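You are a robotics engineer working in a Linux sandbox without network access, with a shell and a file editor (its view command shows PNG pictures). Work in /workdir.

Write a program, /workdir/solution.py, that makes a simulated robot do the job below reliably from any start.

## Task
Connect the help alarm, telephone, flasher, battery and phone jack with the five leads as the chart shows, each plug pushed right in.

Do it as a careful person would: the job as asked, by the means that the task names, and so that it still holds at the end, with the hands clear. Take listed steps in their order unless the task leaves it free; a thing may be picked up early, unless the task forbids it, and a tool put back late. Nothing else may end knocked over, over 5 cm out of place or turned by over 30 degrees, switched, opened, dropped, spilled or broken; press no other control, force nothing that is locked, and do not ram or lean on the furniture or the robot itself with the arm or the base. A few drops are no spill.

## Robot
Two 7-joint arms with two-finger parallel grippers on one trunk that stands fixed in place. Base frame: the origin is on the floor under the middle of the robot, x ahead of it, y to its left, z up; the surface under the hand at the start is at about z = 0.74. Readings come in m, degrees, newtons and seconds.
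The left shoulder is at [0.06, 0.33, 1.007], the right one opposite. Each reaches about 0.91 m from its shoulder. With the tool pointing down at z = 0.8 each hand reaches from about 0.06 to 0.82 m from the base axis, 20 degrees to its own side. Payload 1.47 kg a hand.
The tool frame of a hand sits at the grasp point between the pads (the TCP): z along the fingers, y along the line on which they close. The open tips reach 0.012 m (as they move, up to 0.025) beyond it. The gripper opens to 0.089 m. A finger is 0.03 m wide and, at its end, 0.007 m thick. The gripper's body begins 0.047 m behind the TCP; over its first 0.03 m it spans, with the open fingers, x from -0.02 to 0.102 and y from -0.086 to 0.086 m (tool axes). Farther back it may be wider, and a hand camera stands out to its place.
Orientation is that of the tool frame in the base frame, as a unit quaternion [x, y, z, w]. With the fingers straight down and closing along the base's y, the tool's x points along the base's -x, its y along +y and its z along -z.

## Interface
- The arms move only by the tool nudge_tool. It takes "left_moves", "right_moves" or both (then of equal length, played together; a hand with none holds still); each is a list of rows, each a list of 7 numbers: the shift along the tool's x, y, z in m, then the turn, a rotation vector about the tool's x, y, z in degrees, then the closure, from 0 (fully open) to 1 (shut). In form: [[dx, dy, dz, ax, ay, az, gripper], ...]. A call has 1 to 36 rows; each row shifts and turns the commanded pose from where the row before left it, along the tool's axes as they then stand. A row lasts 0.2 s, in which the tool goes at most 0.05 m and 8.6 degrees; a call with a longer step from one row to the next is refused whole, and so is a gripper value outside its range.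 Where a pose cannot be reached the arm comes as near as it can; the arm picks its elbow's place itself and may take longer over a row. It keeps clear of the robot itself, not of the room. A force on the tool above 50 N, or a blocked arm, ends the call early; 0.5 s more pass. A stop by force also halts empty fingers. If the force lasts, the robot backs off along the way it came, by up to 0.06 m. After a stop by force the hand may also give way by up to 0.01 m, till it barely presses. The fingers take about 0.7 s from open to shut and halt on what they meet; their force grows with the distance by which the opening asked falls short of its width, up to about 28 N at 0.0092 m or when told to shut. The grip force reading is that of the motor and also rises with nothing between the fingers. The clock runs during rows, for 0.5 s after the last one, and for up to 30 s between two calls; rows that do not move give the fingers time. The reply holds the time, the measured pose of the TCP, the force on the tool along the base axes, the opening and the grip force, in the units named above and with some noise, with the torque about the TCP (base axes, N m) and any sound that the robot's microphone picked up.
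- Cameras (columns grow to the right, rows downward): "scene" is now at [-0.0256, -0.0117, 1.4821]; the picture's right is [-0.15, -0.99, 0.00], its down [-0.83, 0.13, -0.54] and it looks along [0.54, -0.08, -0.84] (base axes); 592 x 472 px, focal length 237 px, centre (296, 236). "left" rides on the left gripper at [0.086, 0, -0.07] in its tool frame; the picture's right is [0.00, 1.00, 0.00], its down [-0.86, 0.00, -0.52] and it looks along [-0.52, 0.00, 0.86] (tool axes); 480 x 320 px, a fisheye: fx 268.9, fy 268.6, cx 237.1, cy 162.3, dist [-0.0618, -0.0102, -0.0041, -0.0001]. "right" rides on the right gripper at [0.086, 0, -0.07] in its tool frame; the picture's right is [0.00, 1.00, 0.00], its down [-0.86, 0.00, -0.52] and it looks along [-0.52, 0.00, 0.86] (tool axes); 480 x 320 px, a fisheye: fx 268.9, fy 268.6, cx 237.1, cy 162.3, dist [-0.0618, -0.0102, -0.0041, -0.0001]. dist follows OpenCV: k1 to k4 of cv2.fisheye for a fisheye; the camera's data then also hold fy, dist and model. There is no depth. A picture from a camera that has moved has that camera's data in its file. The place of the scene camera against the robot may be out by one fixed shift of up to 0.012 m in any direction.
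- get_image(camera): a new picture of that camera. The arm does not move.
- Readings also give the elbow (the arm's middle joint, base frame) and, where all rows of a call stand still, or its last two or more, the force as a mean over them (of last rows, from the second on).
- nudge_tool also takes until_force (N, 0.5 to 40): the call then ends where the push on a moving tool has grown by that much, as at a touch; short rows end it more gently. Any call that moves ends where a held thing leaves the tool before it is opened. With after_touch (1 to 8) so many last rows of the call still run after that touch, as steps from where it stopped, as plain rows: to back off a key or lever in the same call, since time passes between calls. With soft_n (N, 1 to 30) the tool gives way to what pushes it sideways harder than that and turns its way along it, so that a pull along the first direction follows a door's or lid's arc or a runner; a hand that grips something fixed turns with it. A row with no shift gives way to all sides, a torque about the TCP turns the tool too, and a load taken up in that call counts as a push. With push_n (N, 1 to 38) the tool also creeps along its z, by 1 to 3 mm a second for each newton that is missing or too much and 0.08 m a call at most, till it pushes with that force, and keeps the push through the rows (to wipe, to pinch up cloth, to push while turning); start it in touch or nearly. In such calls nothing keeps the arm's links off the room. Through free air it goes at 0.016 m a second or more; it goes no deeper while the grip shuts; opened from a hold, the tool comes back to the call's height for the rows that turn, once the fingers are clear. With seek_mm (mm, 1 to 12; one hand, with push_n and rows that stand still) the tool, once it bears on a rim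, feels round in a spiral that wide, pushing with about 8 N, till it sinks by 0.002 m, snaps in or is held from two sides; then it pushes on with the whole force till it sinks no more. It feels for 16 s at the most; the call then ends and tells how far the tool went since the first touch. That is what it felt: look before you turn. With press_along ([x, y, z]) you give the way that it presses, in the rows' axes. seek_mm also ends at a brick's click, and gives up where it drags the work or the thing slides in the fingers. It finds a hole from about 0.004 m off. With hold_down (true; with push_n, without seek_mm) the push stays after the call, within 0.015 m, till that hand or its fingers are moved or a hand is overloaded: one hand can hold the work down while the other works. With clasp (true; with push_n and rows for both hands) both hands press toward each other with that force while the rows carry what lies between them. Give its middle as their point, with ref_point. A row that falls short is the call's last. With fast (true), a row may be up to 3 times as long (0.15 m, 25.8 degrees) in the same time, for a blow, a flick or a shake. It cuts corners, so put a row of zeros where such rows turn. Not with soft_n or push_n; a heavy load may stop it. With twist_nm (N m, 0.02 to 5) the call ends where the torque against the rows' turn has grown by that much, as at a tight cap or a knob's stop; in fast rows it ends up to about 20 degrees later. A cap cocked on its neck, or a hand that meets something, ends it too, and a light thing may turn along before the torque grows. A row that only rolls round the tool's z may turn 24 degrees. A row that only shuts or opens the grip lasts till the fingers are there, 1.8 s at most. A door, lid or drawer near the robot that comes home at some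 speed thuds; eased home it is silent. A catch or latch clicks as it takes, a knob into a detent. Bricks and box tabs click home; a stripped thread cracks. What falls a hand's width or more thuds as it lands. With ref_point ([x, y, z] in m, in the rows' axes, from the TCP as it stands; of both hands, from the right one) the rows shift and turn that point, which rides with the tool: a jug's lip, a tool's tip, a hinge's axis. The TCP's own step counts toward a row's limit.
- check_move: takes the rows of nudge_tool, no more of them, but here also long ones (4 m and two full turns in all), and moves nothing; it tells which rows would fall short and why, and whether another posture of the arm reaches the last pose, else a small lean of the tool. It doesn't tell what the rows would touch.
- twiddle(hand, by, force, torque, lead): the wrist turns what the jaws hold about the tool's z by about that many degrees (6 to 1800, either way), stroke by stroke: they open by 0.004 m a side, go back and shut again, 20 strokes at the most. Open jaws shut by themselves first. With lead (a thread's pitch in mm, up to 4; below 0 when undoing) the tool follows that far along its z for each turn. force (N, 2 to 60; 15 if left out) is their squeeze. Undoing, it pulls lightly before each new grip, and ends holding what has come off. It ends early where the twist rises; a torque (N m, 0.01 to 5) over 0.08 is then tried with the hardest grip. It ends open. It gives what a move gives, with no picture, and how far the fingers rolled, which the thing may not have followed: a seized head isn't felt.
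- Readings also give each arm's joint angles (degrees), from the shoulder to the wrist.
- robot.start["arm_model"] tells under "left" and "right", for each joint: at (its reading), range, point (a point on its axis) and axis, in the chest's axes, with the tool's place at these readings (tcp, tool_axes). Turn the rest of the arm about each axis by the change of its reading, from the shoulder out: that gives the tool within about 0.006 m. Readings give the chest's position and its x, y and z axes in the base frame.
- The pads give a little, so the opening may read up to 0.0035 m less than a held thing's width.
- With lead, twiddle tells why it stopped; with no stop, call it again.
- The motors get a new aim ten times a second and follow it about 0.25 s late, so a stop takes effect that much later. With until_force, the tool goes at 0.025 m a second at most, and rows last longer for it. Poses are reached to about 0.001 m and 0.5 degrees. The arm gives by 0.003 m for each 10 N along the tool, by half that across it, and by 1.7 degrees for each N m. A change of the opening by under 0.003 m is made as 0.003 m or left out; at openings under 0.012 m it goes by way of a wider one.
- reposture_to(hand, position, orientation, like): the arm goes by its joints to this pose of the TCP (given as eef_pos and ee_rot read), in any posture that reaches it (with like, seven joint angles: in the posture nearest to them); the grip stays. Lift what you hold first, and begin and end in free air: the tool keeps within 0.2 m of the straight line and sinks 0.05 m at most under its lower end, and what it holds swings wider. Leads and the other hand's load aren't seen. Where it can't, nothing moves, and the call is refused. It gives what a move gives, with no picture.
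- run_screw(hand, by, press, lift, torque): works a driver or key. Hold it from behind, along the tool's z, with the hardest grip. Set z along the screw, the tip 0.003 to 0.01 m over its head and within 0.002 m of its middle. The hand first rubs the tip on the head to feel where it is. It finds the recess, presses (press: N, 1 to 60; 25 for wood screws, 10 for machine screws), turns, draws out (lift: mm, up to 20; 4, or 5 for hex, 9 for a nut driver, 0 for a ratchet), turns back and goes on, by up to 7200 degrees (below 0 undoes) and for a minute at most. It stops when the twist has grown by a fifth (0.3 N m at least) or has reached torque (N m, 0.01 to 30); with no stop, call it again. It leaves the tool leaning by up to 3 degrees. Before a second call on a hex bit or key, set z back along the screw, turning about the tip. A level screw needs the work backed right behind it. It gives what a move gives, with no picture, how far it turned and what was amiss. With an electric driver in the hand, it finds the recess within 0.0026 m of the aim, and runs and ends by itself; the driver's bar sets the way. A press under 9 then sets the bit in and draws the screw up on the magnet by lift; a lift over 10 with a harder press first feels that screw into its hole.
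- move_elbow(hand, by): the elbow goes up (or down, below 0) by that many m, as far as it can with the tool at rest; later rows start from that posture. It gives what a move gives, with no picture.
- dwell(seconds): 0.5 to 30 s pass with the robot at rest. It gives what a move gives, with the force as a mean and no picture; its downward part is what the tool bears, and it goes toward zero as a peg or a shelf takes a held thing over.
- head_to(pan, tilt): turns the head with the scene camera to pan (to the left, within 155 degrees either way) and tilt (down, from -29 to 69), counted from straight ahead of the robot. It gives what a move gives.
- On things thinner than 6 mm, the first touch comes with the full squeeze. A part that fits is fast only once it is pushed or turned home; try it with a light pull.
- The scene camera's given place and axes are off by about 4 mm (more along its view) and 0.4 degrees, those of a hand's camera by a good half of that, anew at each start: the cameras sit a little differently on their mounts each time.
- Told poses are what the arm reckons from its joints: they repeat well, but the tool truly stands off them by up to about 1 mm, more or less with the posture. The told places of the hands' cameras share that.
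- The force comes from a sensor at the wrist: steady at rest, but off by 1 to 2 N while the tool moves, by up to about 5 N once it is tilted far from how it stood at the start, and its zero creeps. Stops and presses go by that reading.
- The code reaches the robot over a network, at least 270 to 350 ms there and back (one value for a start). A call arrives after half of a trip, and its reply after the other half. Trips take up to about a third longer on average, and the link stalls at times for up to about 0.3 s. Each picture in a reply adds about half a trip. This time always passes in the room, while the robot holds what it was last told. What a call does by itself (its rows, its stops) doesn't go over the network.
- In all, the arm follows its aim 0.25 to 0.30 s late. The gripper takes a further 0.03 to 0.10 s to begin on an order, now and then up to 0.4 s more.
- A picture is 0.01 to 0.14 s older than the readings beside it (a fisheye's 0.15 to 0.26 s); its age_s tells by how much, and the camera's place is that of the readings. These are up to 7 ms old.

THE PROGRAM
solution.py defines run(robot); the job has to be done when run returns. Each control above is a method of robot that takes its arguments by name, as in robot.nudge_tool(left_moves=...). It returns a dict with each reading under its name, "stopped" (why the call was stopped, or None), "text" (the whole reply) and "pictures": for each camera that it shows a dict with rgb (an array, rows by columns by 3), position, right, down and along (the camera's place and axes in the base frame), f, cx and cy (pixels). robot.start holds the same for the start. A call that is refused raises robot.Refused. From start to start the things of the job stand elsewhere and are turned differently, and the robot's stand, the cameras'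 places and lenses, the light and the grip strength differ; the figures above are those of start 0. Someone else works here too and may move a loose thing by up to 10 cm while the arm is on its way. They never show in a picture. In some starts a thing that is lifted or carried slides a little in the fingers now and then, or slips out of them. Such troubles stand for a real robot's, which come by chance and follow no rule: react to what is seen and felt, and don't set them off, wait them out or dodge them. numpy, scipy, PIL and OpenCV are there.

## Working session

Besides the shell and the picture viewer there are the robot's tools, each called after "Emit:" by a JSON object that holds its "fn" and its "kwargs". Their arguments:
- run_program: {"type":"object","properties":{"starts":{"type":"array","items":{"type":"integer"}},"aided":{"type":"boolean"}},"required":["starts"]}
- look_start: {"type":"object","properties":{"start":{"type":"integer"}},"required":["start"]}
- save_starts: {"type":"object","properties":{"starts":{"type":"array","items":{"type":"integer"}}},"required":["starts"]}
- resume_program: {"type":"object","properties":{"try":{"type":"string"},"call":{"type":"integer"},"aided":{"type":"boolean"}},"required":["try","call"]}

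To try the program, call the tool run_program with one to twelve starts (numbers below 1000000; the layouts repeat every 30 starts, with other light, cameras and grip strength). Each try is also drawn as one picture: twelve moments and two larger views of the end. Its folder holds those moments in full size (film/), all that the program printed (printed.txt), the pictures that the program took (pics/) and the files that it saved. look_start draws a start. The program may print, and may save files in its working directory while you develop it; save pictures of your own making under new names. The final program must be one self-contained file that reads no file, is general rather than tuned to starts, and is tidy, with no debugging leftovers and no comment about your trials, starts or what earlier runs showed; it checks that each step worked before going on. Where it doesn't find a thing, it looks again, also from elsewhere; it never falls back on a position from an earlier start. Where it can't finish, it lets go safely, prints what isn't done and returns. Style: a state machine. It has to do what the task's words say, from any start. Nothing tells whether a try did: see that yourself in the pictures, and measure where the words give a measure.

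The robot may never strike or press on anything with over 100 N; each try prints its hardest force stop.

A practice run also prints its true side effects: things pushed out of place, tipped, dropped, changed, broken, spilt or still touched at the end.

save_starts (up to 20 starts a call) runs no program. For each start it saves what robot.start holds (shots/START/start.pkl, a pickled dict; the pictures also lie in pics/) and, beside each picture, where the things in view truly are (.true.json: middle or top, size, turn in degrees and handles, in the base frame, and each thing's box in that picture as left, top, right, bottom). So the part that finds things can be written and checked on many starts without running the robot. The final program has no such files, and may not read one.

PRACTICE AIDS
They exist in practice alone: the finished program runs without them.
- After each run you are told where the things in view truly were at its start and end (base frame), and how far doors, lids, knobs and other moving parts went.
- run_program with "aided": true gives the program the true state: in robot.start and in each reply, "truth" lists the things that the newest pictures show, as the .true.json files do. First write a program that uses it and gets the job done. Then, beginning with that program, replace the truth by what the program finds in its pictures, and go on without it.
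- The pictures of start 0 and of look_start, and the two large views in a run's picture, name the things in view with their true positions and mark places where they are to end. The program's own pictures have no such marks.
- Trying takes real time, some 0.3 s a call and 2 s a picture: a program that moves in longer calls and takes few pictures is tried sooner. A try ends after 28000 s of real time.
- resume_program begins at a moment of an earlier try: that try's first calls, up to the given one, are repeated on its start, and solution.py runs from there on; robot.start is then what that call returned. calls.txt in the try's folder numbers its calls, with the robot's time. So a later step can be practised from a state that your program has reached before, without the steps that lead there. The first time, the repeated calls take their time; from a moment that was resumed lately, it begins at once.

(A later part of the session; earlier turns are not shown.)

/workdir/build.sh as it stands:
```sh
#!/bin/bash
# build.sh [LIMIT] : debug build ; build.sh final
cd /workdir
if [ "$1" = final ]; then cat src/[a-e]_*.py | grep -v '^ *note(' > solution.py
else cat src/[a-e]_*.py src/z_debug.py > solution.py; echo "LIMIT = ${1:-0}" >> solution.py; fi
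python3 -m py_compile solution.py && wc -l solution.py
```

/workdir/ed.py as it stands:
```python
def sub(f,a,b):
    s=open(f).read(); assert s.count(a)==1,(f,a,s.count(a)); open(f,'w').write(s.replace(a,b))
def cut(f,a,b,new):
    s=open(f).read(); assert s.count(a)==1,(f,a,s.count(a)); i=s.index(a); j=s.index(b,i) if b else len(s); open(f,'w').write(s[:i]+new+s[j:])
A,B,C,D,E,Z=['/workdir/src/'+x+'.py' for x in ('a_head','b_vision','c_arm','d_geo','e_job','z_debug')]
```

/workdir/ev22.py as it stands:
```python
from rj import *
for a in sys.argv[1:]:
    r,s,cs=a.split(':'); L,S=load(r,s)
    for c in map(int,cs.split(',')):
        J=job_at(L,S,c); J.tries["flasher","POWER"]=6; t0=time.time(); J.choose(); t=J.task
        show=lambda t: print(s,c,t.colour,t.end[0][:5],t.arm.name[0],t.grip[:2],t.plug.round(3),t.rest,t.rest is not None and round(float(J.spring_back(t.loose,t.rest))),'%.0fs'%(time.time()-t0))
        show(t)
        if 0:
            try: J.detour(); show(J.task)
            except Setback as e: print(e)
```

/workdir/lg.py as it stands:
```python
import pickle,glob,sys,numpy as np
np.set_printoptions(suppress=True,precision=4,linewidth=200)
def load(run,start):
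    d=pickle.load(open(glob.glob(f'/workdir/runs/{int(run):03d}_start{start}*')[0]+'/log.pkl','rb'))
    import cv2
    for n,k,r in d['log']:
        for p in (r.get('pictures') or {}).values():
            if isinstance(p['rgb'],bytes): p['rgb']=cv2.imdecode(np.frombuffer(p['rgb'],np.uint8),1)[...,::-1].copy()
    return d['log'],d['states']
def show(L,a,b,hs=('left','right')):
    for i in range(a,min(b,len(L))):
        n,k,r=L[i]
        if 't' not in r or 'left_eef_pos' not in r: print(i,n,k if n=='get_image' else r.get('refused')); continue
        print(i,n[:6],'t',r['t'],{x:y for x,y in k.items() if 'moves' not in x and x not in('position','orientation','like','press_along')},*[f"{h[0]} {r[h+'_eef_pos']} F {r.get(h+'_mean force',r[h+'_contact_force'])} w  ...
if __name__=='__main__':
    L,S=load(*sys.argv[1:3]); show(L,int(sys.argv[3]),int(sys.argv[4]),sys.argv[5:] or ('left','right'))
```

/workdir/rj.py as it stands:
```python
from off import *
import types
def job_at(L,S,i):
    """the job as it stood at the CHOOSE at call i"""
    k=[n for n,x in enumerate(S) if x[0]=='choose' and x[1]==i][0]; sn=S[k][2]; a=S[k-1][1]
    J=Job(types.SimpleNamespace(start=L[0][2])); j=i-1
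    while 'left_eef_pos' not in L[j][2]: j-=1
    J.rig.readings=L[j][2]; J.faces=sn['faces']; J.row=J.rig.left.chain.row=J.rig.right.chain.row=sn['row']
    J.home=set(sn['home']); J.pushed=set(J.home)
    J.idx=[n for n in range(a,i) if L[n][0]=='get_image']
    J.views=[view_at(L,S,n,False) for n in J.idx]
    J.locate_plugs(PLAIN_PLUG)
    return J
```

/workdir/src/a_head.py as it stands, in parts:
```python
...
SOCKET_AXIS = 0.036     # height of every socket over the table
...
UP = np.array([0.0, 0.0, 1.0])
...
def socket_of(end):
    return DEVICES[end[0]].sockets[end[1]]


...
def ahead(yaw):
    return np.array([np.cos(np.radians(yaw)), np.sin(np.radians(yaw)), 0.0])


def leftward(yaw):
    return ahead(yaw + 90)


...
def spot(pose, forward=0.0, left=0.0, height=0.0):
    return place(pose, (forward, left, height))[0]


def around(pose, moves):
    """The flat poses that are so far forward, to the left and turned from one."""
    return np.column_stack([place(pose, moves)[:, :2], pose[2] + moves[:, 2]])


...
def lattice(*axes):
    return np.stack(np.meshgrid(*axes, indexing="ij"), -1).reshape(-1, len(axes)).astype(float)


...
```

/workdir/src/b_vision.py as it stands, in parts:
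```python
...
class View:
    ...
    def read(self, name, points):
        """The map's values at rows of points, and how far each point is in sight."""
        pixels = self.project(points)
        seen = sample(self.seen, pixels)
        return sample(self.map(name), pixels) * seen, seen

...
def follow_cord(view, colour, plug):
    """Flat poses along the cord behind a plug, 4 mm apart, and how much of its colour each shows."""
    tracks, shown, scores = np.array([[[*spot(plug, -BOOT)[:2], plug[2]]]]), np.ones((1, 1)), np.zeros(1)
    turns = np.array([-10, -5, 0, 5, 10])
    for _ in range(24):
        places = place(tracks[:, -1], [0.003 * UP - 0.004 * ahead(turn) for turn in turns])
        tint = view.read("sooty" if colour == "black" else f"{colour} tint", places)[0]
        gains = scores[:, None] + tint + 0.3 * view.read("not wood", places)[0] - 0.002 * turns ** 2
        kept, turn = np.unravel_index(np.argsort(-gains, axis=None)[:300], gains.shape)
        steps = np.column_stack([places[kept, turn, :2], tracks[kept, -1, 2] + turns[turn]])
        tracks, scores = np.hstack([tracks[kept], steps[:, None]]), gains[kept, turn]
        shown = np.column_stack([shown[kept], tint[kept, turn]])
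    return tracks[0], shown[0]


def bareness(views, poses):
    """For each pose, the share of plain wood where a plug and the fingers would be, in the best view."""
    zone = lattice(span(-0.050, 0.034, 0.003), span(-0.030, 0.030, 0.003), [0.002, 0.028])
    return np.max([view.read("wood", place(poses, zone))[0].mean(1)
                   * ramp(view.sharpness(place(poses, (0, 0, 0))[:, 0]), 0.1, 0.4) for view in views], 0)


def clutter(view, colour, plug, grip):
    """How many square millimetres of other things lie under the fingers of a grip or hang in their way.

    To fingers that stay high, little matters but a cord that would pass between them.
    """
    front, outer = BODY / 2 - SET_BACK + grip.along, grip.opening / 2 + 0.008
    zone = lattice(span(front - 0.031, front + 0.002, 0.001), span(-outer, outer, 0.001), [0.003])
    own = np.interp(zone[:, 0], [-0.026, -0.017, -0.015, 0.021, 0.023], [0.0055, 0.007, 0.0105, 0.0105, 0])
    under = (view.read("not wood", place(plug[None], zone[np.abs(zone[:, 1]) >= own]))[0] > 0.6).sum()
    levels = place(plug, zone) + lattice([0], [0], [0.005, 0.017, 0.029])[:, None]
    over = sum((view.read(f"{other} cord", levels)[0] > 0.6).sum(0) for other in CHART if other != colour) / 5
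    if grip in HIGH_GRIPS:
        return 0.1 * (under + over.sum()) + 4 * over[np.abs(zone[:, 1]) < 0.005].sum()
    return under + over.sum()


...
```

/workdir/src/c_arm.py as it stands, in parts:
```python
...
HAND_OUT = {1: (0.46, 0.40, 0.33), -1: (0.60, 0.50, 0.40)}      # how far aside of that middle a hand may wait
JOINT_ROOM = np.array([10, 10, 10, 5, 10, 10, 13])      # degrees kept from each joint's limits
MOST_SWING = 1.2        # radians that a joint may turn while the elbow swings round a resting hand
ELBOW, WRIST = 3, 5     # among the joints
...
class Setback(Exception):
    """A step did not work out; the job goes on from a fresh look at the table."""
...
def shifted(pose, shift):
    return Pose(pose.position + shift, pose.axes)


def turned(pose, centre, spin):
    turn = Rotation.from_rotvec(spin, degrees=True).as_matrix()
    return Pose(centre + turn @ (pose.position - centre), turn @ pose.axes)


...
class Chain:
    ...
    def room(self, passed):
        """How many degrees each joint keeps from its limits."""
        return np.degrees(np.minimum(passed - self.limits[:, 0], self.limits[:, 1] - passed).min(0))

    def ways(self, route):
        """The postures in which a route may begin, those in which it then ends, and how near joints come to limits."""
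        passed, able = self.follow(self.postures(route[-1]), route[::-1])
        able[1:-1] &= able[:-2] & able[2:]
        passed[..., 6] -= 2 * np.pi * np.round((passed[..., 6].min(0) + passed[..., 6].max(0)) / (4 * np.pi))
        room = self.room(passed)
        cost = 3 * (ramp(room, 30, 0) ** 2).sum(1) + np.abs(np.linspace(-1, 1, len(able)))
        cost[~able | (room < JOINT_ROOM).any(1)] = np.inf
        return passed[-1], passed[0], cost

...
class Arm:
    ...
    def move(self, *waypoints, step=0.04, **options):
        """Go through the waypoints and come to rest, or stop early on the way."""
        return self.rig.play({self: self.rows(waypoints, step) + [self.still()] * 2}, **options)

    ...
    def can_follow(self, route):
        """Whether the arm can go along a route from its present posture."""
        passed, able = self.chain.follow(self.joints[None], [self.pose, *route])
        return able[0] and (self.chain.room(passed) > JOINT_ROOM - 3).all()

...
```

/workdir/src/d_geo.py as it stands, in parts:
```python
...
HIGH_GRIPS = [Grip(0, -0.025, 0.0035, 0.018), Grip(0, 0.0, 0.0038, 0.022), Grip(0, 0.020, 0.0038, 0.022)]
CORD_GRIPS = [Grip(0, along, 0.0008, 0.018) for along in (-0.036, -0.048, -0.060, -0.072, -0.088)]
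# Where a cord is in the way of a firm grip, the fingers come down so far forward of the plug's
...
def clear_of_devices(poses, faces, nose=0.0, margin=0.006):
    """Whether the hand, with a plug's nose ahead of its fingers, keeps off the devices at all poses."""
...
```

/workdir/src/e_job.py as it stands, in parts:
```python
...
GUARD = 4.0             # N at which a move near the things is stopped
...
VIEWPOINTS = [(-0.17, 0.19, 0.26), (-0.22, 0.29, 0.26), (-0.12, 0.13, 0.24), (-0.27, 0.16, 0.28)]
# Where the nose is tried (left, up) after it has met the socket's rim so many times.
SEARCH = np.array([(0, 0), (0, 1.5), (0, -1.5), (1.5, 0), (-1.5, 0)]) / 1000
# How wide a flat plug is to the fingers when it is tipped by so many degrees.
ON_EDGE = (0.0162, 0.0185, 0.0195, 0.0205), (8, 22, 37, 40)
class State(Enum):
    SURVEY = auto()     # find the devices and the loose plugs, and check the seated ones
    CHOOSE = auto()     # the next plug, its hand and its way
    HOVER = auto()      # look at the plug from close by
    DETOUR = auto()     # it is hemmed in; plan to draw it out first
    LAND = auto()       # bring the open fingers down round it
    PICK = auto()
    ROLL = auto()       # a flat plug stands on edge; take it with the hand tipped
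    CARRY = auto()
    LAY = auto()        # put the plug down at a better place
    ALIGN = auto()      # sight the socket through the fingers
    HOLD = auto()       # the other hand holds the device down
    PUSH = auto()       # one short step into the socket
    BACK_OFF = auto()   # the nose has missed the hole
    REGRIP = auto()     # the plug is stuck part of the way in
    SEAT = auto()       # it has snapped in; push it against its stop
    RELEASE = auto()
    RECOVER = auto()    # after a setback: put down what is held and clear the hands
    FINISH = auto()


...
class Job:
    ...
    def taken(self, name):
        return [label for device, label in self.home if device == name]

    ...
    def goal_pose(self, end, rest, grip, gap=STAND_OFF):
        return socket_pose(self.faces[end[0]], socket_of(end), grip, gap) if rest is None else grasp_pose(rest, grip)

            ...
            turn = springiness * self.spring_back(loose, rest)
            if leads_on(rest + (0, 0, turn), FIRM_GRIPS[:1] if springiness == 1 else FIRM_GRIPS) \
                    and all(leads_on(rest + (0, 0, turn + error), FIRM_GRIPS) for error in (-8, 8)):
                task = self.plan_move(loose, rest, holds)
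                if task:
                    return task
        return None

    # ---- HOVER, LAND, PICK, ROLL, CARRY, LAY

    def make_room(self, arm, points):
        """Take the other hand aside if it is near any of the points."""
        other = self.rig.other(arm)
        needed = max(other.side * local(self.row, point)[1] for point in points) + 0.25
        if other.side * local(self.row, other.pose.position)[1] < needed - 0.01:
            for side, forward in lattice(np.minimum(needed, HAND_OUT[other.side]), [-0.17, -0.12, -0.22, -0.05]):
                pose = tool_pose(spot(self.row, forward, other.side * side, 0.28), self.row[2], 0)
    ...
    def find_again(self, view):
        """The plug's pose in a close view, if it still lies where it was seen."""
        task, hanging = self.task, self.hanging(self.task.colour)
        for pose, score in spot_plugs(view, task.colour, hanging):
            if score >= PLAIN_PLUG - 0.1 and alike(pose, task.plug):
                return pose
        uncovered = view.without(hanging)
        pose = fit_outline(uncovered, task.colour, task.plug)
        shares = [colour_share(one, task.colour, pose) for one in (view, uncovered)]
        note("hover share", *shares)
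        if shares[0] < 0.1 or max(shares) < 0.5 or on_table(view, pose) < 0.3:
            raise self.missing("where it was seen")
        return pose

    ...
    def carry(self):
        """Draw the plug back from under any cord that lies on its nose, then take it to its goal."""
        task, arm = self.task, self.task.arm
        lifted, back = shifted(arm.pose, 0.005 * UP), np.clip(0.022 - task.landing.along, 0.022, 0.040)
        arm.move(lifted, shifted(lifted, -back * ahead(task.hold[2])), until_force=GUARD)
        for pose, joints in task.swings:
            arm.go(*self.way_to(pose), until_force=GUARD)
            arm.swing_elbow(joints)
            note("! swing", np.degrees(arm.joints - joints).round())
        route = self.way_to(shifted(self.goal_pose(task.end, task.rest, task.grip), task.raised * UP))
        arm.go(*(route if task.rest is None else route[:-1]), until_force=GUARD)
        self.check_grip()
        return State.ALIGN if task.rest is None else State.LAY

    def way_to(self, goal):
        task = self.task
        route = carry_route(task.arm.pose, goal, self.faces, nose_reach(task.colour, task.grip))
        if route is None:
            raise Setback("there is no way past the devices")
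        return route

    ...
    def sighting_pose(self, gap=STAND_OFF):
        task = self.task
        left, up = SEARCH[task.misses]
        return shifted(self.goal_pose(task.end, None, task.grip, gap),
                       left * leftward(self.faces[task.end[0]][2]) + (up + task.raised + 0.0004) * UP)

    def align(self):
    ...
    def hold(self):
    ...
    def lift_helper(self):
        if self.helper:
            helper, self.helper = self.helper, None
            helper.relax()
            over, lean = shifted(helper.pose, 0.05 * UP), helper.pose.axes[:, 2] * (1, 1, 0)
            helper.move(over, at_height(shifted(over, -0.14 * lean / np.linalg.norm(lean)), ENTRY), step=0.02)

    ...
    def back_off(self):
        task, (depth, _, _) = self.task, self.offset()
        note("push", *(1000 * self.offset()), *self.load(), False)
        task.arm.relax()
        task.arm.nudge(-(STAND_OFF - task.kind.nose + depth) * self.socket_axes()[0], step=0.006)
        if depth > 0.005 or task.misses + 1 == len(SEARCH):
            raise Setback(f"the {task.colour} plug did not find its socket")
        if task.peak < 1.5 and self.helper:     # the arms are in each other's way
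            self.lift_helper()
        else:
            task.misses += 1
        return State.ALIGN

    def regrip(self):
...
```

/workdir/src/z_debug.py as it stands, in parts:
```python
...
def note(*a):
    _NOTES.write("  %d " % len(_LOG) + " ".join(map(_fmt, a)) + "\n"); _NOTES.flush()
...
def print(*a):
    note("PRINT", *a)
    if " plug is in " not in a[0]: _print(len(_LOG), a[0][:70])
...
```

View /workdir/v/a.png

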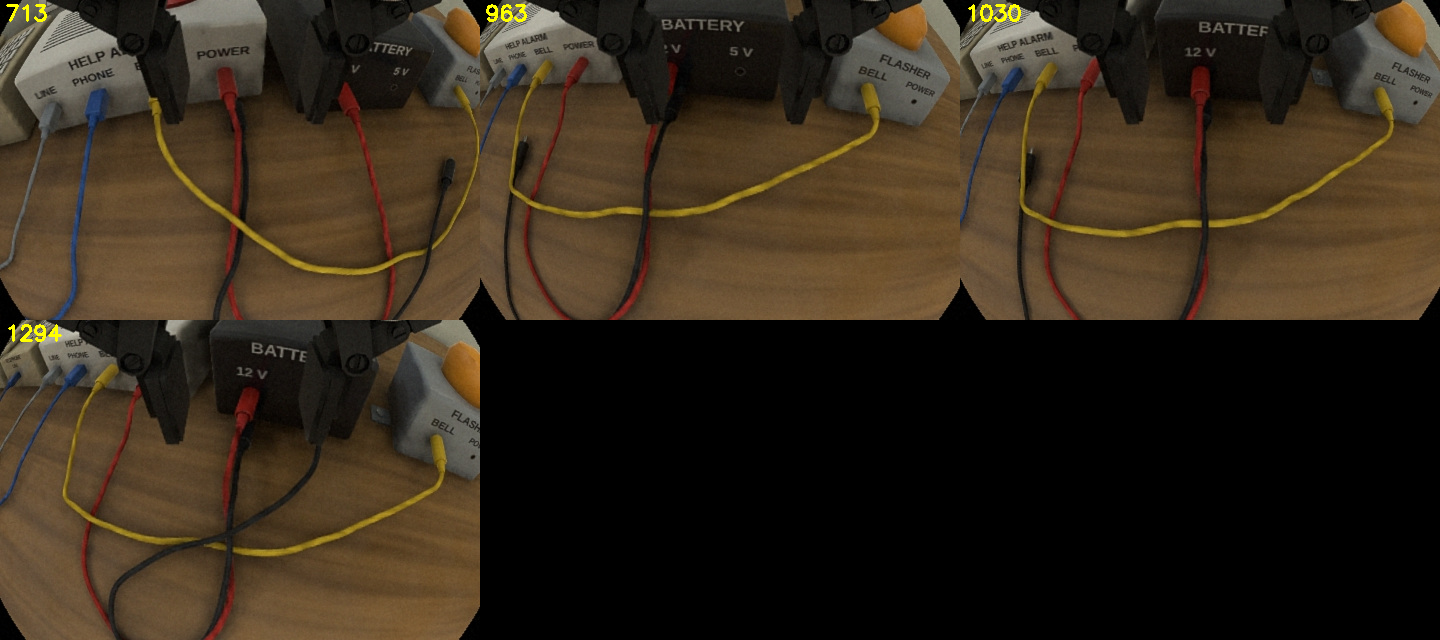

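```bash
cd /workdir; python3 - <<'E'
from ed import *
sub(C,"""JOINT_ROOM = np.array([10, 10, 10, 5, 10, 10, 13])      # degrees kept from each joint's limits
""","""JOINT_ROOM = np.array([10, 10, 10, 5, 10, 10, 6])       # degrees kept from each joint's limits
ROLL_ROOM = 13          # and from the last joint's where a route begins, as a plug may lie turned otherwise
""")
sub(C,"""        cost[~able | (room < JOINT_ROOM).any(1)] = np.inf""","""        cost[~able | (room < JOINT_ROOM).any(1) | (self.room(passed[-1:])[:, 6] < ROLL_ROOM)] = np.inf""")
sub(D,"(-0.036, -0.048, -0.060, -0.072, -0.088)]","(-0.036, -0.048, -0.060, -0.072, -0.088, -0.108, -0.128)]")
sub(B,"    for _ in range(24):","    for _ in range(32):")
sub(B,"""    if grip in HIGH_GRIPS:
        return 0.1 * (under + over.sum()) + 4 * over[np.abs(zone[:, 1]) < 0.005].sum()
    return under + over.sum()
""","""    between = over[np.abs(zone[:, 1]) < 0.005].sum()
    if grip in HIGH_GRIPS:
        return 0.1 * (under + over.sum()) + 4 * between
    return under + over.sum() + 1.5 * between * (grip in CORD_GRIPS)
""")
sub(E,"""# Where the nose is tried (left, up) after it has met the socket's rim so many times.
SEARCH = np.array([(0, 0), (0, 1.5), (0, -1.5), (1.5, 0), (-1.5, 0)]) / 1000
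""","""# How the nose is tried after it has met the socket's rim so many times: further left, higher, and
# tilted up, for a plug whose cord kept its heel off the table when it was taken.
SEARCH = [(0, 0, 0), (0, 0, 8), (0, 0.0015, 0), (0, -0.0015, 0), (0, 0, 15), (0.0015, 0, 0), (-0.0015, 0, 0)]
""")
sub(E,"""        left, up = SEARCH[task.misses]
        return shifted(self.goal_pose(task.end, None, task.grip, gap),
                       left * leftward(self.faces[task.end[0]][2]) + (up + task.raised + 0.0004) * UP)
""","""        face, (left, up, tilt) = self.faces[task.end[0]], SEARCH[task.misses]
        shoulder = spot(face, -gap, socket_of(task.end).side, SOCKET_AXIS)
        pose = turned(self.goal_pose(task.end, None, task.grip, gap), shoulder, -tilt * leftward(face[2]))
        return shifted(pose, left * leftward(face[2]) + (up + task.raised + 0.0004) * UP)
""")
sub(E,"""        if depth > 0.005 or task.misses + 1 == len(SEARCH):
            raise Setback(f"the {task.colour} plug did not find its socket")
        if task.peak < 1.5 and self.helper:     # the arms are in each other's way
            self.lift_helper()
        else:
            task.misses += 1
        return State.ALIGN
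""","""        if depth < 0.005 and task.peak < 1.5 and self.helper:       # the arms are in each other's way
            self.lift_helper()
            return State.ALIGN
        while depth < 0.005 and task.misses + 1 < len(SEARCH):
            task.misses += 1
            if task.arm.can_follow([self.sighting_pose(), self.sighting_pose(0)]):
                return State.ALIGN
        raise Setback(f"the {task.colour} plug did not find its socket")
""")
sub(E,"max(shares) < 0.5 or","max(shares) < 0.4 or")
sub(E,"""        arm.move(lifted, shifted(lifted, -back * ahead(task.hold[2])), until_force=GUARD)
""","""        tied = arm.move(lifted, shifted(lifted, -back * ahead(task.hold[2])), until_force=GUARD)["stopped"]
        if tied and task.grip in CORD_GRIPS:
            return State.SIDESTEP
""")
sub(E,"""    def way_to(self, goal):""",'''    def sidestep(self):
        """Take the plug to the barer side; going up and forward gives slack to the cord that is caught with it."""
        task, arm = self.task, self.task.arm
        sides = np.array([-1, 1])
        side = sides[bareness(self.views, around(task.hold, lattice([-0.04], 0.045 * sides, [0]))).argmax()]
        slack = shifted(arm.pose, 0.006 * ahead(task.hold[2]) + 0.010 * UP)
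        aside = shifted(slack, 0.045 * side * leftward(task.hold[2]) + 0.008 * (ahead(task.hold[2]) + UP))
        if not (arm.can_follow([slack, aside]) and clear_of_devices([slack, aside], self.faces)):
            raise Setback(f"the {task.colour} cord is caught")
        arm.move(slack, aside, until_force=GUARD)
        note("! sidestep", side, 1000 * (aside.position - arm.pose.position))
        return State.LAY

    def way_to(self, goal):''')
sub(E,"""    LAY = auto() ""","""    SIDESTEP = auto()   # a seated plug's cord is pinched too and does not let the hand draw back
    LAY = auto() """)
sub(E,"PICK, ROLL, CARRY, LAY","PICK, ROLL, CARRY, SIDESTEP, LAY")
E
./build.sh 0; OMP_NUM_THREADS=1 python3 ev22.py 31:178:257,280,346,688,857,1291; grep -E "^SURVEY" runs/031_start164/notes.txt | head -12 | cut -c1-50;  grep -E "^SURVEY" runs/031_start178/notes.txt | cut -c1-50 | sed -n 22,34p
```

```text
2060 solution.py
178 257 black batte r (7, 0.0) [0.625 0.017 6.5  ] [ 0.5798 -0.0404 13.04  ] 0 1s
178 280 black batte l (7, 0.0) [ 0.632  0.011 16.8  ] [ 0.6353 -0.0902 42.12  ] 0 1s
178 346 red help  l (7, 0.0) [ 0.538  0.065 80.4  ] [ 0.656  -0.0457 16.86  ] 0 2s
178 688 black batte r (0, -0.036) [ 0.701 -0.026 21.   ] [ 0.5858  0.0028 12.76  ] 13 1s
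178 857 black batte r (7, 0.0) [ 0.605  0.005 24.   ] None False 1s
SURVEY call 1 t 0 real 0 
SURVEY call 28 t 68 real 138 
SURVEY call 71 t 155 real 319 
SURVEY call 112 t 244 real 537 
SURVEY call 155 t 348 real 801 
SURVEY call 188 t 423 real 1005 
SURVEY call 217 t 495 real 1187 
SURVEY call 242 t 569 real 1421 
SURVEY call 268 t 639 real 1638 
SURVEY call 365 t 828 real 2267 
SURVEY call 466 t 1023 real 2922 
SURVEY call 492 t 1089 real 3083 
SURVEY call 631 t 1642 real 4055 
SURVEY call 680 t 1757 real 4398 
SURVEY call 703 t 1808 real 4550 
SURVEY call 714 t 1826 real 4581 
SURVEY call 752 t 1912 real 4786 
SURVEY call 790 t 1996 real 4992 
SURVEY call 821 t 2072 real 5262 
SURVEY call 849 t 2144 real 5464 
SURVEY call 865 t 2220 real 5624 
SURVEY call 886 t 2309 real 5874 
SURVEY call 907 t 2397 real 6119 
SURVEY call 936 t 2493 real 6344 
SURVEY call 964 t 2578 real 6477 Traceback (most recent call last):
  File "/workdir/ev22.py", line 7, in <module>
    show(t)
    ~~~~^^^
  File "/workdir/ev22.py", line 6, in <lambda>
    show=lambda t: print(s,c,t.colour,t.end[0][:5],t.arm.name[0],t.grip[:2],t.plug.round(3),t.rest,t.rest is not None and round(float(J.spring_back(t.loose,t.rest))),'%.0fs'%(time.time()-t0))
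                             ^^^^^^^^
AttributeError: 'NoneType' object has no attribute 'colour'
```

```bash
cd /workdir; sed -i 's/J.tries\["flasher","POWER"\]=6; //' ev22.py; OMP_NUM_THREADS=1 python3 ev22.py 31:178:257,280,346; python3 - <<'E'
import glob,re
for d in sorted(glob.glob('runs/02[2-9]_start*')+glob.glob('runs/03[01]_start*')):
    try: T=open(d+'/notes.txt').read().split('\n')
    except: continue
    land=None
    for i,l in enumerate(T):
        m=re.search(r' land \[(\S+) (\S+)',l)
        if m: land=float(m.group(2))
        if l.startswith('CARRY') and land is not None and land<-0.03:
            c=int(l.split()[2]); j=i+1
            while T[j].startswith(' '): j+=1
            st=[int(x.split()[0])-c for x in T[i+1:j] if 'stopped' in x and '!' in x]
            print(d[5:],c,land,st,T[j].split()[0],end=' | ')
E
echo; awk '$1<268' runs/031_start164/notes.txt | grep "PRINT the"
```

```text
178 257 black flash r (7, 0.0) [ 0.632 -0.082  6.   ] None False 0s
178 280 black flash r (7, 0.0) [  0.687  -0.228 -16.   ] None False 0s
178 346 black flash r (7, 0.0) [  0.65   -0.242 -13.4  ] None False 0s
022_start52 405 -0.036 [] LAY | 022_start53 239 -0.088 [] LAY | 022_start53 493 -0.048 [] LAY | 022_start54 429 -0.048 [] LAY | 023_start53 355 -0.036 [] LAY | 027_start121 203 -0.06 [] LAY | 027_start121 579 -0.036 [] LAY | 027_start124 559 -0.048 [1, 2] RECOVER | 027_start124 645 -0.06 [1, 2] RECOVER | 027_start128 379 -0.088 [2] RECOVER | 027_start128 457 -0.072 [] LAY | 027_start129 404 -0.088 [2] RECOVER | 027_start129 426 -0.06 [] LAY | 027_start129 446 -0.048 [] LAY | 027_start139 108 -0.048 [] LAY | 027_start147 489 -0.036 [] LAY | 028_start140 622 -0.036 [] LAY | 028_start148 280 -0.036 [] LAY | 028_start151 271 -0.088 [] LAY | 029_start137 263 -0.036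 [] LAY | 029_start141 389 -0.088 [] LAY | 029_start142 380 -0.048 [] LAY | 030_start188 42 -0.072 [] LAY | 031_start162 279 -0.048 [] LAY | 031_start178 53 -0.072 [] LAY | 031_start178 696 -0.048 [1, 2] RECOVER | 031_start178 746 -0.06 [1, 2] RECOVER | 031_start178 783 -0.06 [1, 2] RECOVER | 031_start178 812 -0.048 [2] RECOVER | 031_start178 879 -0.088 [1, 2] RECOVER | 031_start178 900 -0.088 [1, 2] RECOVER | 031_start178 929 -0.048 [1, 2] RECOVER | 031_start178 1146 -0.072 [] LAY | 
  71 PRINT the grey plug is in LINE of the help alarm
  112 PRINT the red plug is in 12 V of the battery
  155 PRINT the yellow plug is in BELL of the help alarm
  188 PRINT the yellow plug is in BELL of the flasher
  217 PRINT the black plug is in POWER of the flasher
```

```bash
cd /workdir; python3 mkres.py 31 164 267 "J.task=None" 6
```

```text
2060 solution.py
```

Emit:
{"fn": "resume_program", "kwargs": {"try": "031_start164", "call": 267}}

```text
start 164: the program ran to its end; ended at 737 s after 39 calls; force stops 0; side effects: none; picture: runs/033_start164/film.png
truly, at the start (base frame, m): grey lead middle [0.309, 0.096, 0.743]; grey plug middle [0.435, 0.136, 0.746], turned -94.0 degrees; grey plug middle [0.427, 0.036, 0.746], turned -94.0 degrees; blue lead middle [0.337, 0.296, 0.743]; blue plug middle [0.453, 0.359, 0.746], turned -84.0 degrees; blue plug middle [0.464, 0.259, 0.746], turned -84.0 degrees; yellow lead middle [0.294, -0.361, 0.74]; yellow plug middle [0.415, -0.306, 0.746], turned -87.0 degrees; yellow plug middle [0.419, -0.404, 0.746], turned -87.0 degrees; red lead middle [0.406, -0.028, 0.743]; red plug middle [0.527, 0.033, 0.746], turned -91.0 degrees; red plug middle [0.525, -0.067, 0.746], turned -91.0 degrees; black lead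 middle [0.299, -0.18, 0.741]; black plug middle [0.417, -0.124, 0.746], turned -87.0 degrees; black plug middle [0.422, -0.223, 0.746], turned -87.0 degrees; big button telephone middle [0.638, 0.208, 0.795], turned -84.0 degrees
truly, at the end (base frame, m): grey lead middle [0.439, 0.05, 0.75]; grey plug middle [0.45, 0.165, 0.746], turned -45.0 degrees; grey plug middle [0.597, 0.079, 0.776], turned -92.0 degrees; blue lead middle [0.337, 0.296, 0.743]; blue plug middle [0.453, 0.359, 0.746], turned -84.0 degrees; blue plug middle [0.464, 0.259, 0.746], turned -84.0 degrees; yellow lead middle [0.494, -0.179, 0.756]; yellow plug middle [0.592, -0.024, 0.776], turned -92.0 degrees; yellow plug middle [0.58, -0.338, 0.776], turned -87.0 degrees; red lead middle [0.482, -0.171, 0.758]; red plug middle [0.587, -0.076, 0.776], turned -92.0 degrees; red plug middle [0.581, -0.176, 0.776], turned -92.0 degrees; black lead middle [0.442, -0.318, 0.751]; black plug middle [0.49, -0.326, 0.749], turned -133.0 degrees; black plug middle [0.581, -0.394, 0.776], turned -87.0 degrees; backup power pack middle [0.673, -0.208, 0.784], turned -92.0 degrees
40 not done: the grey lead is not in LINE of the phone jack
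40 not done: the blue lead is not in PHONE of the help alarm
40 not done: the blue lead is not in LINE of the telephone
40 not done: the black lead is not in 5 V of the battery
home 6 calls 40 real 1685
```

```bash
cd /workdir; python3 mkres.py 31 164 267 "J.task=None; J.begun=('battery','5 V'); J.tries['help alarm','POWER']=6" 6
```

```text
2060 solution.py
```

Emit:
{"fn": "resume_program", "kwargs": {"try": "031_start164", "call": 267}}

```text
start 164: the program ran to its end; ended at 761 s after 61 calls; force stops 0; side effects: none; picture: runs/034_start164/film.png
truly, at the start (base frame, m): grey lead middle [0.309, 0.096, 0.743]; grey plug middle [0.435, 0.136, 0.746], turned -94.0 degrees; grey plug middle [0.427, 0.036, 0.746], turned -94.0 degrees; blue lead middle [0.337, 0.296, 0.743]; blue plug middle [0.453, 0.359, 0.746], turned -84.0 degrees; blue plug middle [0.464, 0.259, 0.746], turned -84.0 degrees; yellow lead middle [0.294, -0.361, 0.74]; yellow plug middle [0.415, -0.306, 0.746], turned -87.0 degrees; yellow plug middle [0.419, -0.404, 0.746], turned -87.0 degrees; red lead middle [0.406, -0.028, 0.743]; red plug middle [0.527, 0.033, 0.746], turned -91.0 degrees; red plug middle [0.525, -0.067, 0.746], turned -91.0 degrees; black lead middle [0.299, -0.18, 0.741]; black plug middle [0.417, -0.124, 0.746], turned -87.0 degrees; black plug middle [0.422, -0.223, 0.746], turned -87.0 degrees; big button telephone middle [0.638, 0.208, 0.795], turned -84.0 degrees
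truly, at the end (base frame, m): grey lead middle [0.439, 0.05, 0.75]; grey plug middle [0.45, 0.165, 0.746], turned -45.0 degrees; grey plug middle [0.597, 0.079, 0.776], turned -92.0 degrees; blue lead middle [0.337, 0.296, 0.743]; blue plug middle [0.453, 0.359, 0.746], turned -84.0 degrees; blue plug middle [0.464, 0.259, 0.746], turned -84.0 degrees; yellow lead middle [0.494, -0.178, 0.757]; yellow plug middle [0.592, -0.024, 0.776], turned -92.0 degrees; yellow plug middle [0.58, -0.338, 0.776], turned -87.0 degrees; red lead middle [0.44, -0.18, 0.749]; red plug middle [0.476, -0.045, 0.747], turned -44.0 degrees; red plug middle [0.581, -0.176, 0.776], turned -92.0 degrees; black lead middle [0.468, -0.298, 0.755]; black plug middle [0.579, -0.232, 0.776], turned -93.0 degrees; black plug middle [0.581, -0.394, 0.776], turned -87.0 degrees; help alarm unit middle [0.67, -0.002, 0.785], turned -93.0 degrees
62 not done: the grey lead is not in LINE of the phone jack
62 not done: the blue lead is not in PHONE of the help alarm
62 not done: the blue lead is not in LINE of the telephone
62 not done: the red lead is not in POWER of the help alarm
home 6 calls 62 real 322
```

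```bash
cd /workdir; python3 nt.py 34 164 | grep -v hold | cut -c1-240
```

```text
SURVEY call 1 t 639 real 20
  8 order [[black bat 1.08] [grey pho 2.31] [blue hel 2.59] [blue tel 3.43] [red hel 5.08]]
HOVER call 8 t 649 real 41 black [battery 5 V] right [  0.4813  -0.3362 -33.    ] None [7 0.0000 0.0010 0.0310] -0.54 0 [ -33.  -18.   33.  133.    7.   56. -152.]
  12 hover [ 0.0017 -0.0004  0.    ]
  12 landings [0 0 0 0 0 0 0 0 0 0 0 0 6]
LAND call 12 t 661 real 56
  14 land [7 0.0000 0.0010 0.0310] -0.0002
  15 centre [-5.5749 -0.4231] 6.50 0.82 0.95
  17 centre [1.0198 1.8566] -3.00 0.80 0.95
  18 grip 0.0127 0.0001
  21 align [ 0.0024 -0.0006  0.    ] 1.12
HOLD call 21 t 685 real 115
  28 held [105. -20.] [-0.0001  0.0972 -0.0481]
  29 align [ 0.0002 -0.      0.    ] 1.13
    push -2.6:0,-0,-0 | -1.2:6,-1,3 | -1.1:10,-1,5 | 0.3:10,-1,3 | 0.4:12,-1,3 | 0.6:16,-1,3 | 0.7:19,-1,3 | 1.0:22,-0,2 | 1.2:25,-0,3 | 2.1:27,-1,3 | 2.3:30,-1,2
BACK_OFF call 41 t 720 real 221
    push 2.4:34,-1,4
  44 align [0.0001 0.     0.    ] 1.35
  46 align [ 0.0004 -0.      0.    ] 1.53
    push -2.9:0,0,-0 | -0.6:5,-0,-0 | 0.1:9,-0,1 | 0.9:10,-1,2 | 1.4:13,-1,1 | 2.2:16,-1,3 | 2.7:18,-1,3 | 5.9:15,0,0* | 6.7:20,-2,2* | 6.8:26,-1,3*
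  62 PRINT the black plug is in 5 V of the battery
SURVEY call 62 t 761 real 322
  62 PRINT not done: the grey lead is not in LINE of the phone jack
  62 PRINT not done: the blue lead is not in PHONE of the help alarm
  62 PRINT not done: the blue lead is not in LINE of the telephone
  62 PRINT not done: the red lead is not in POWER of the help alarm
```

```bash
cd /workdir; python3 mkres.py 31 178 679 "J.task=None; J.tries['flasher','POWER']=7; J.seen_at['black']=[np.array([0.701,-0.027,20.])]" 0
```

```text
2060 solution.py
```

Emit:
{"fn": "resume_program", "kwargs": {"try": "031_start178", "call": 679}}

```text
start 178: the program ran to its end; ended at 2748 s after 440 calls; force stops 0; side effects: none; picture: runs/035_start178/film.png
truly, at the start (base frame, m): grey lead middle [0.452, 0.128, 0.743]; grey plug middle [0.567, 0.196, 0.746], turned -81.0 degrees; grey plug middle [0.579, 0.095, 0.747], turned -76.0 degrees; blue lead middle [0.436, 0.25, 0.743]; blue plug middle [0.527, 0.345, 0.746], turned -65.0 degrees; blue plug middle [0.57, 0.255, 0.746], turned -66.0 degrees; yellow lead middle [0.603, -0.281, 0.743]; yellow plug middle [0.735, -0.267, 0.746], turned -106.0 degrees; yellow plug middle [0.708, -0.363, 0.746], turned -106.0 degrees; red lead middle [0.504, 0.025, 0.743]; red plug middle [0.628, 0.071, 0.746], turned -93.0 degrees; red plug middle [0.622, -0.031, 0.746], turned -94.0 degrees; black lead middle [0.508, -0.041, 0.744]; black plug middle [0.626, 0.015, 0.746], turned -87.0 degrees; black plug middle [0.632, -0.085, 0.746], turned -87.0 degrees; big button telephone middle [0.72, 0.274, 0.795], turned -78.0 degrees
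truly, at the end (base frame, m): grey lead middle [0.54, 0.235, 0.756]; grey plug middle [0.605, 0.398, 0.776], turned -78.0 degrees; grey plug middle [0.668, 0.118, 0.776], turned -76.0 degrees; blue lead middle [0.547, 0.134, 0.756]; blue plug middle [0.635, 0.256, 0.776], turned -78.0 degrees; blue plug middle [0.683, 0.067, 0.776], turned -74.0 degrees; yellow lead middle [0.629, -0.149, 0.761]; yellow plug middle [0.698, 0.018, 0.776], turned -74.0 degrees; yellow plug middle [0.75, -0.279, 0.776], turned -79.0 degrees; red lead middle [0.594, -0.097, 0.757]; red plug middle [0.71, -0.032, 0.776], turned -77.0 degrees; red plug middle [0.705, -0.119, 0.776], turned -76.0 degrees; black lead middle [0.646, -0.187, 0.759]; black plug middle [0.69, -0.059, 0.752], turned -128.0 degrees; black plug middle [0.76, -0.334, 0.776], turned -79.0 degrees; backup power pack middle [0.802, -0.124, 0.784], turned -77.0 degrees
16 LAND: something lies beside the black plug
36 LAND: something lies beside the black plug
52 LAND: something lies beside the black plug
68 LAND: something lies beside the black plug
146 LAND: something lies beside the black plug
186 LAND: something lies beside the black plug
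202 LAND: something lies beside the black plug
218 LAND: something lies beside the black plug
265 HOVER: the black plug is not where it was seen
376 HOVER: the black plug is not where it was seen
429 CHOOSE: no way is seen for the black plug
435 CHOOSE: no way is seen for the black plug
441 not done: the black lead is not in 5 V of the battery
home 9 calls 441 real 5533
```

```bash
cd /workdir; python3 sbk.py 35 178; grep sidestep runs/035_start178/notes.txt
```

```text
===== 178
9 black/bat r (0.701 -0.026 23)>(0.586 0.002 13) H[[20:1,00:103,-0.13 154,-0.11 254,36:302,48:333,25:357,60:406,72:491,88:598]] L-130/2.9 *16 LAND: something lies beside the bl
25 black/bat r (0.702 -0.025 17)>(0.584 0.001 13) H[[20:4,00:32,25:246,36:246,-0.13 183,-0.11 241,60:387,72:452,88:563]] L-130/2.9 *36 LAND: something lies beside the bl
45 black/bat r (0.700 -0.027 21)>(0.601 0.006 41) H[[20:2,00:107,-0.13 128,36:290,48:304,-0.11 275,25:364,60:400,72:466,88:590]] L-130/3.0 *52 LAND: something lies beside the bl
61 black/bat r (0.701 -0.026 20)>(0.582 -0.001 0) H[[20:3,00:43,25:265,-0.11 248,48:281,-0.13 172,60:378,72:475,88:577]] L-110/2.8 *68 LAND: something lies beside the bl
77 black/bat r (0.700 -0.029 22)>(0.584 0.002 -1) H[[20:4,00:121,48:268,-0.13 122,-0.11 214,25:387,60:387,72:484,88:564]] L-48/-1.0 G3.2 LAY
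98 black/bat r (0.701 -0.028 29)>(0.556 -0.005 13) H[[20:1,00:40,25:201,36:275,60:313,48:281,-0.13 171,-0.11 329,72:418,88:557]] L-60/-0.6 G3.2 LAY
119 black/bat r (0.704 -0.036 26)>(0.567 -0.005 0) H[[20:46,00:231,36:301,-0.13 140,25:359,48:326,-0.11 305,60:331,72:425,88:567]] L-36/0.2 G3.2 LAY
140 black/bat r (0.713 -0.044 17)>(0.547 -0.234 13) H[[20:12,00:191,-0.13 154,48:292,60:307,72:384,25:421,-0.11 403,88:564]] L-130/2.9 *146 LAND: something lies beside the bl
155 black/bat r (0.712 -0.044 17)>(0.547 -0.234 14) H[[20:3,00:179,72:321,60:305,36:329,48:324,-0.13 167,25:435,88:476,-0.11 443]] L-72/-0.1 G3.2 LAY
175 black/bat r (0.716 -0.068 6)>(0.600 0.005 -1) H[[20:2,00:18,25:96,36:277,48:287,60:293,72:316,-0.13 176,-0.11 438,88:550]] L-48/3.2 *186 LAND: something lies beside the bl
196 black/bat r (0.720 -0.065 2)>(0.660 -0.188 14) H[[20:4,00:47,25:198,36:219,60:258,48:235,72:352,-0.13 220,-0.11 497,88:569]] L-130/2.9 *202 LAND: something lies beside the bl
211 black/bat r (0.720 -0.066 -2)>(0.569 -0.003 -0) H[[00:11,20:2,25:29,36:267,60:257,48:247,72:282,-0.13 182,88:456,-0.11 490]] L-60/4.8 *218 LAND: something lies beside the bl
261 black/bat r (0.724 -0.063 -4)>(0.609 -0.301 41) *265 HOVER: the black plug is not where
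289 black/bat r (0.731 -0.064 0)>(0.614 -0.320 13) H[[00:8,20:6,25:24,60:167,48:174,72:207,36:231]] L-60/-0.1 G5.2 LAY
326 black/bat r (0.725 -0.058 -11)>(0.616 -0.322 14) H[[00:15,20:11,25:200,36:219,48:176,60:179,72:271]] L-60/0.3 G4.8 LAY
371 black/bat r (0.710 -0.046 -32)>(0.608 -0.300 41) *376 HOVER: the black plug is not where
408 black/bat r (0.710 -0.044 -36)>(0.568 -0.251 42) H[[20:0,00:68,25:221,48:182,36:236,60:270,72:474]] L-60/-0.2 G4.4 LAY
*429 CHOOSE: no way is seen for the bla
*435 CHOOSE: no way is seen for the bla
*441 not done: the black lead is not in
  87 ! sidestep -1 [ 10.1212 -26.1613   4.8   ]
  108 ! sidestep -1 [ 10.8618 -30.2078   6.6   ]
  129 ! sidestep -1 [ 20.2889 -39.5677  11.4   ]
  164 ! sidestep -1 [  3.9485 -35.5652   7.2   ]
  299 ! sidestep 1 [ 3.5849 30.539   8.3   ]
  336 ! sidestep 1 [-0.4007 12.8721  3.9   ]
  418 ! sidestep 1 [-7.6751 31.7598  7.5   ]
```

```bash
cd /workdir; python3 lg.py 35 178 82 90 right | cut -c1-170;python3 lg.py 35 178 331 339 right | cut -c1-170;  python3 - <<'E'
from lg import *
import cv2
L,S=load('35','178')
idx=[i for i in range(len(L)) if 'right' in (L[i][2].get('pictures') or {}) and L[i][0]=='get_image']
def last(c): return max(i for i in idx if i<c)
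ims=[]
for c in (15,103,124,145,183,295,332,371,414):
    i=last(c); im=cv2.cvtColor(L[i][2]['pictures']['right']['rgb'],cv2.COLOR_RGB2BGR)[::-1,::-1].copy(); im=cv2.resize(im,(660,440),interpolation=cv2.INTER_CUBIC); cv2.putText(im,str(i),(5,20),0,0.7,(0,255,255),2); ims.append(im)
cv2.imwrite('v/a.png',np.vstack([np.hstack(ims[i:i+3]) for i in range(0,len(ims),3)]))
E
```

```text
82 nudge_ t 1951.7 {'until_force': 5.0} r [0.6522, -0.0467, 0.7809] F [-0.11, -0.96, 0.76] w 0.0176  
83 nudge_ t 1954.4 {'until_force': 4.0} r [0.6525, -0.0455, 0.7648] F [0.07, -0.92, 1.01] w 0.0176  
84 nudge_ t 1956.2 {} r [0.6524, -0.0455, 0.7648] F [-0.16, -1.01, 0.92] w 0.0032  
85 nudge_ t 1957.8 {'until_force': 4.0} r [0.6487, -0.0468, 0.7699] F [-5.6, -2.4, 0.1] w 0.0032 stopped in row 2 (right hand): the force on the tool changed by as muc 
86 nudge_ t 1960.4 {'until_force': 4.0} r [0.6634, -0.0607, 0.7831] F [-1.4, 0.6, -0.5] w 0.0032 stopped in row 3 (right hand): the force on the tool changed by as muc 
87 nudge_ t 1961.8 {'until_force': 4.0} r [0.6638, -0.0614, 0.7783] F [-1.8, -1.21, 1.13] w 0.0032  
88 nudge_ t 1964.3 {'until_force': 3.0} r [0.6638, -0.0609, 0.766] F [-1.51, -1.97, 1.67] w 0.0032  
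89 nudge_ t 1966.2 {} r [0.6639, -0.0608, 0.766] F [-0.44, -1.12, 0.97] w 0.044  
331 nudge_ t 2514.9 {'until_force': 5.0} r [0.6559, -0.0562, 0.7812] F [-0.66, -0.86, 1.05] w 0.0176  
332 nudge_ t 2517.6 {'until_force': 4.0} r [0.6555, -0.0564, 0.7661] F [-0.68, -0.82, 1.03] w 0.0176  
333 nudge_ t 2519.2 {} r [0.6556, -0.0564, 0.7662] F [-0.61, -0.89, 1.01] w 0.0048  
334 nudge_ t 2521.2 {'until_force': 4.0} r [0.6449, -0.059, 0.7718] F [1.5, -0.2, 1.2] w 0.0044 stopped in row 3 (right hand): the force on the tool changed by as muc 
335 nudge_ t 2524.3 {'until_force': 4.0} r [0.6502, -0.025, 0.7859] F [-0.8, -3.2, 0.4] w 0.0044 stopped in row 3 (right hand): the force on the tool changed by as muc 
336 nudge_ t 2525.8 {'until_force': 4.0} r [0.6495, -0.0247, 0.78] F [-0.58, -2.87, 1.14] w 0.0044  
337 nudge_ t 2528.3 {'until_force': 3.0} r [0.6507, -0.0254, 0.7677] F [0.33, -2.75, 2.55] w 0.0044  
338 nudge_ t 2530.1 {} r [0.6495, -0.0247, 0.7666] F [-0.07, -2.03, 1.15] w 0.0432  
```

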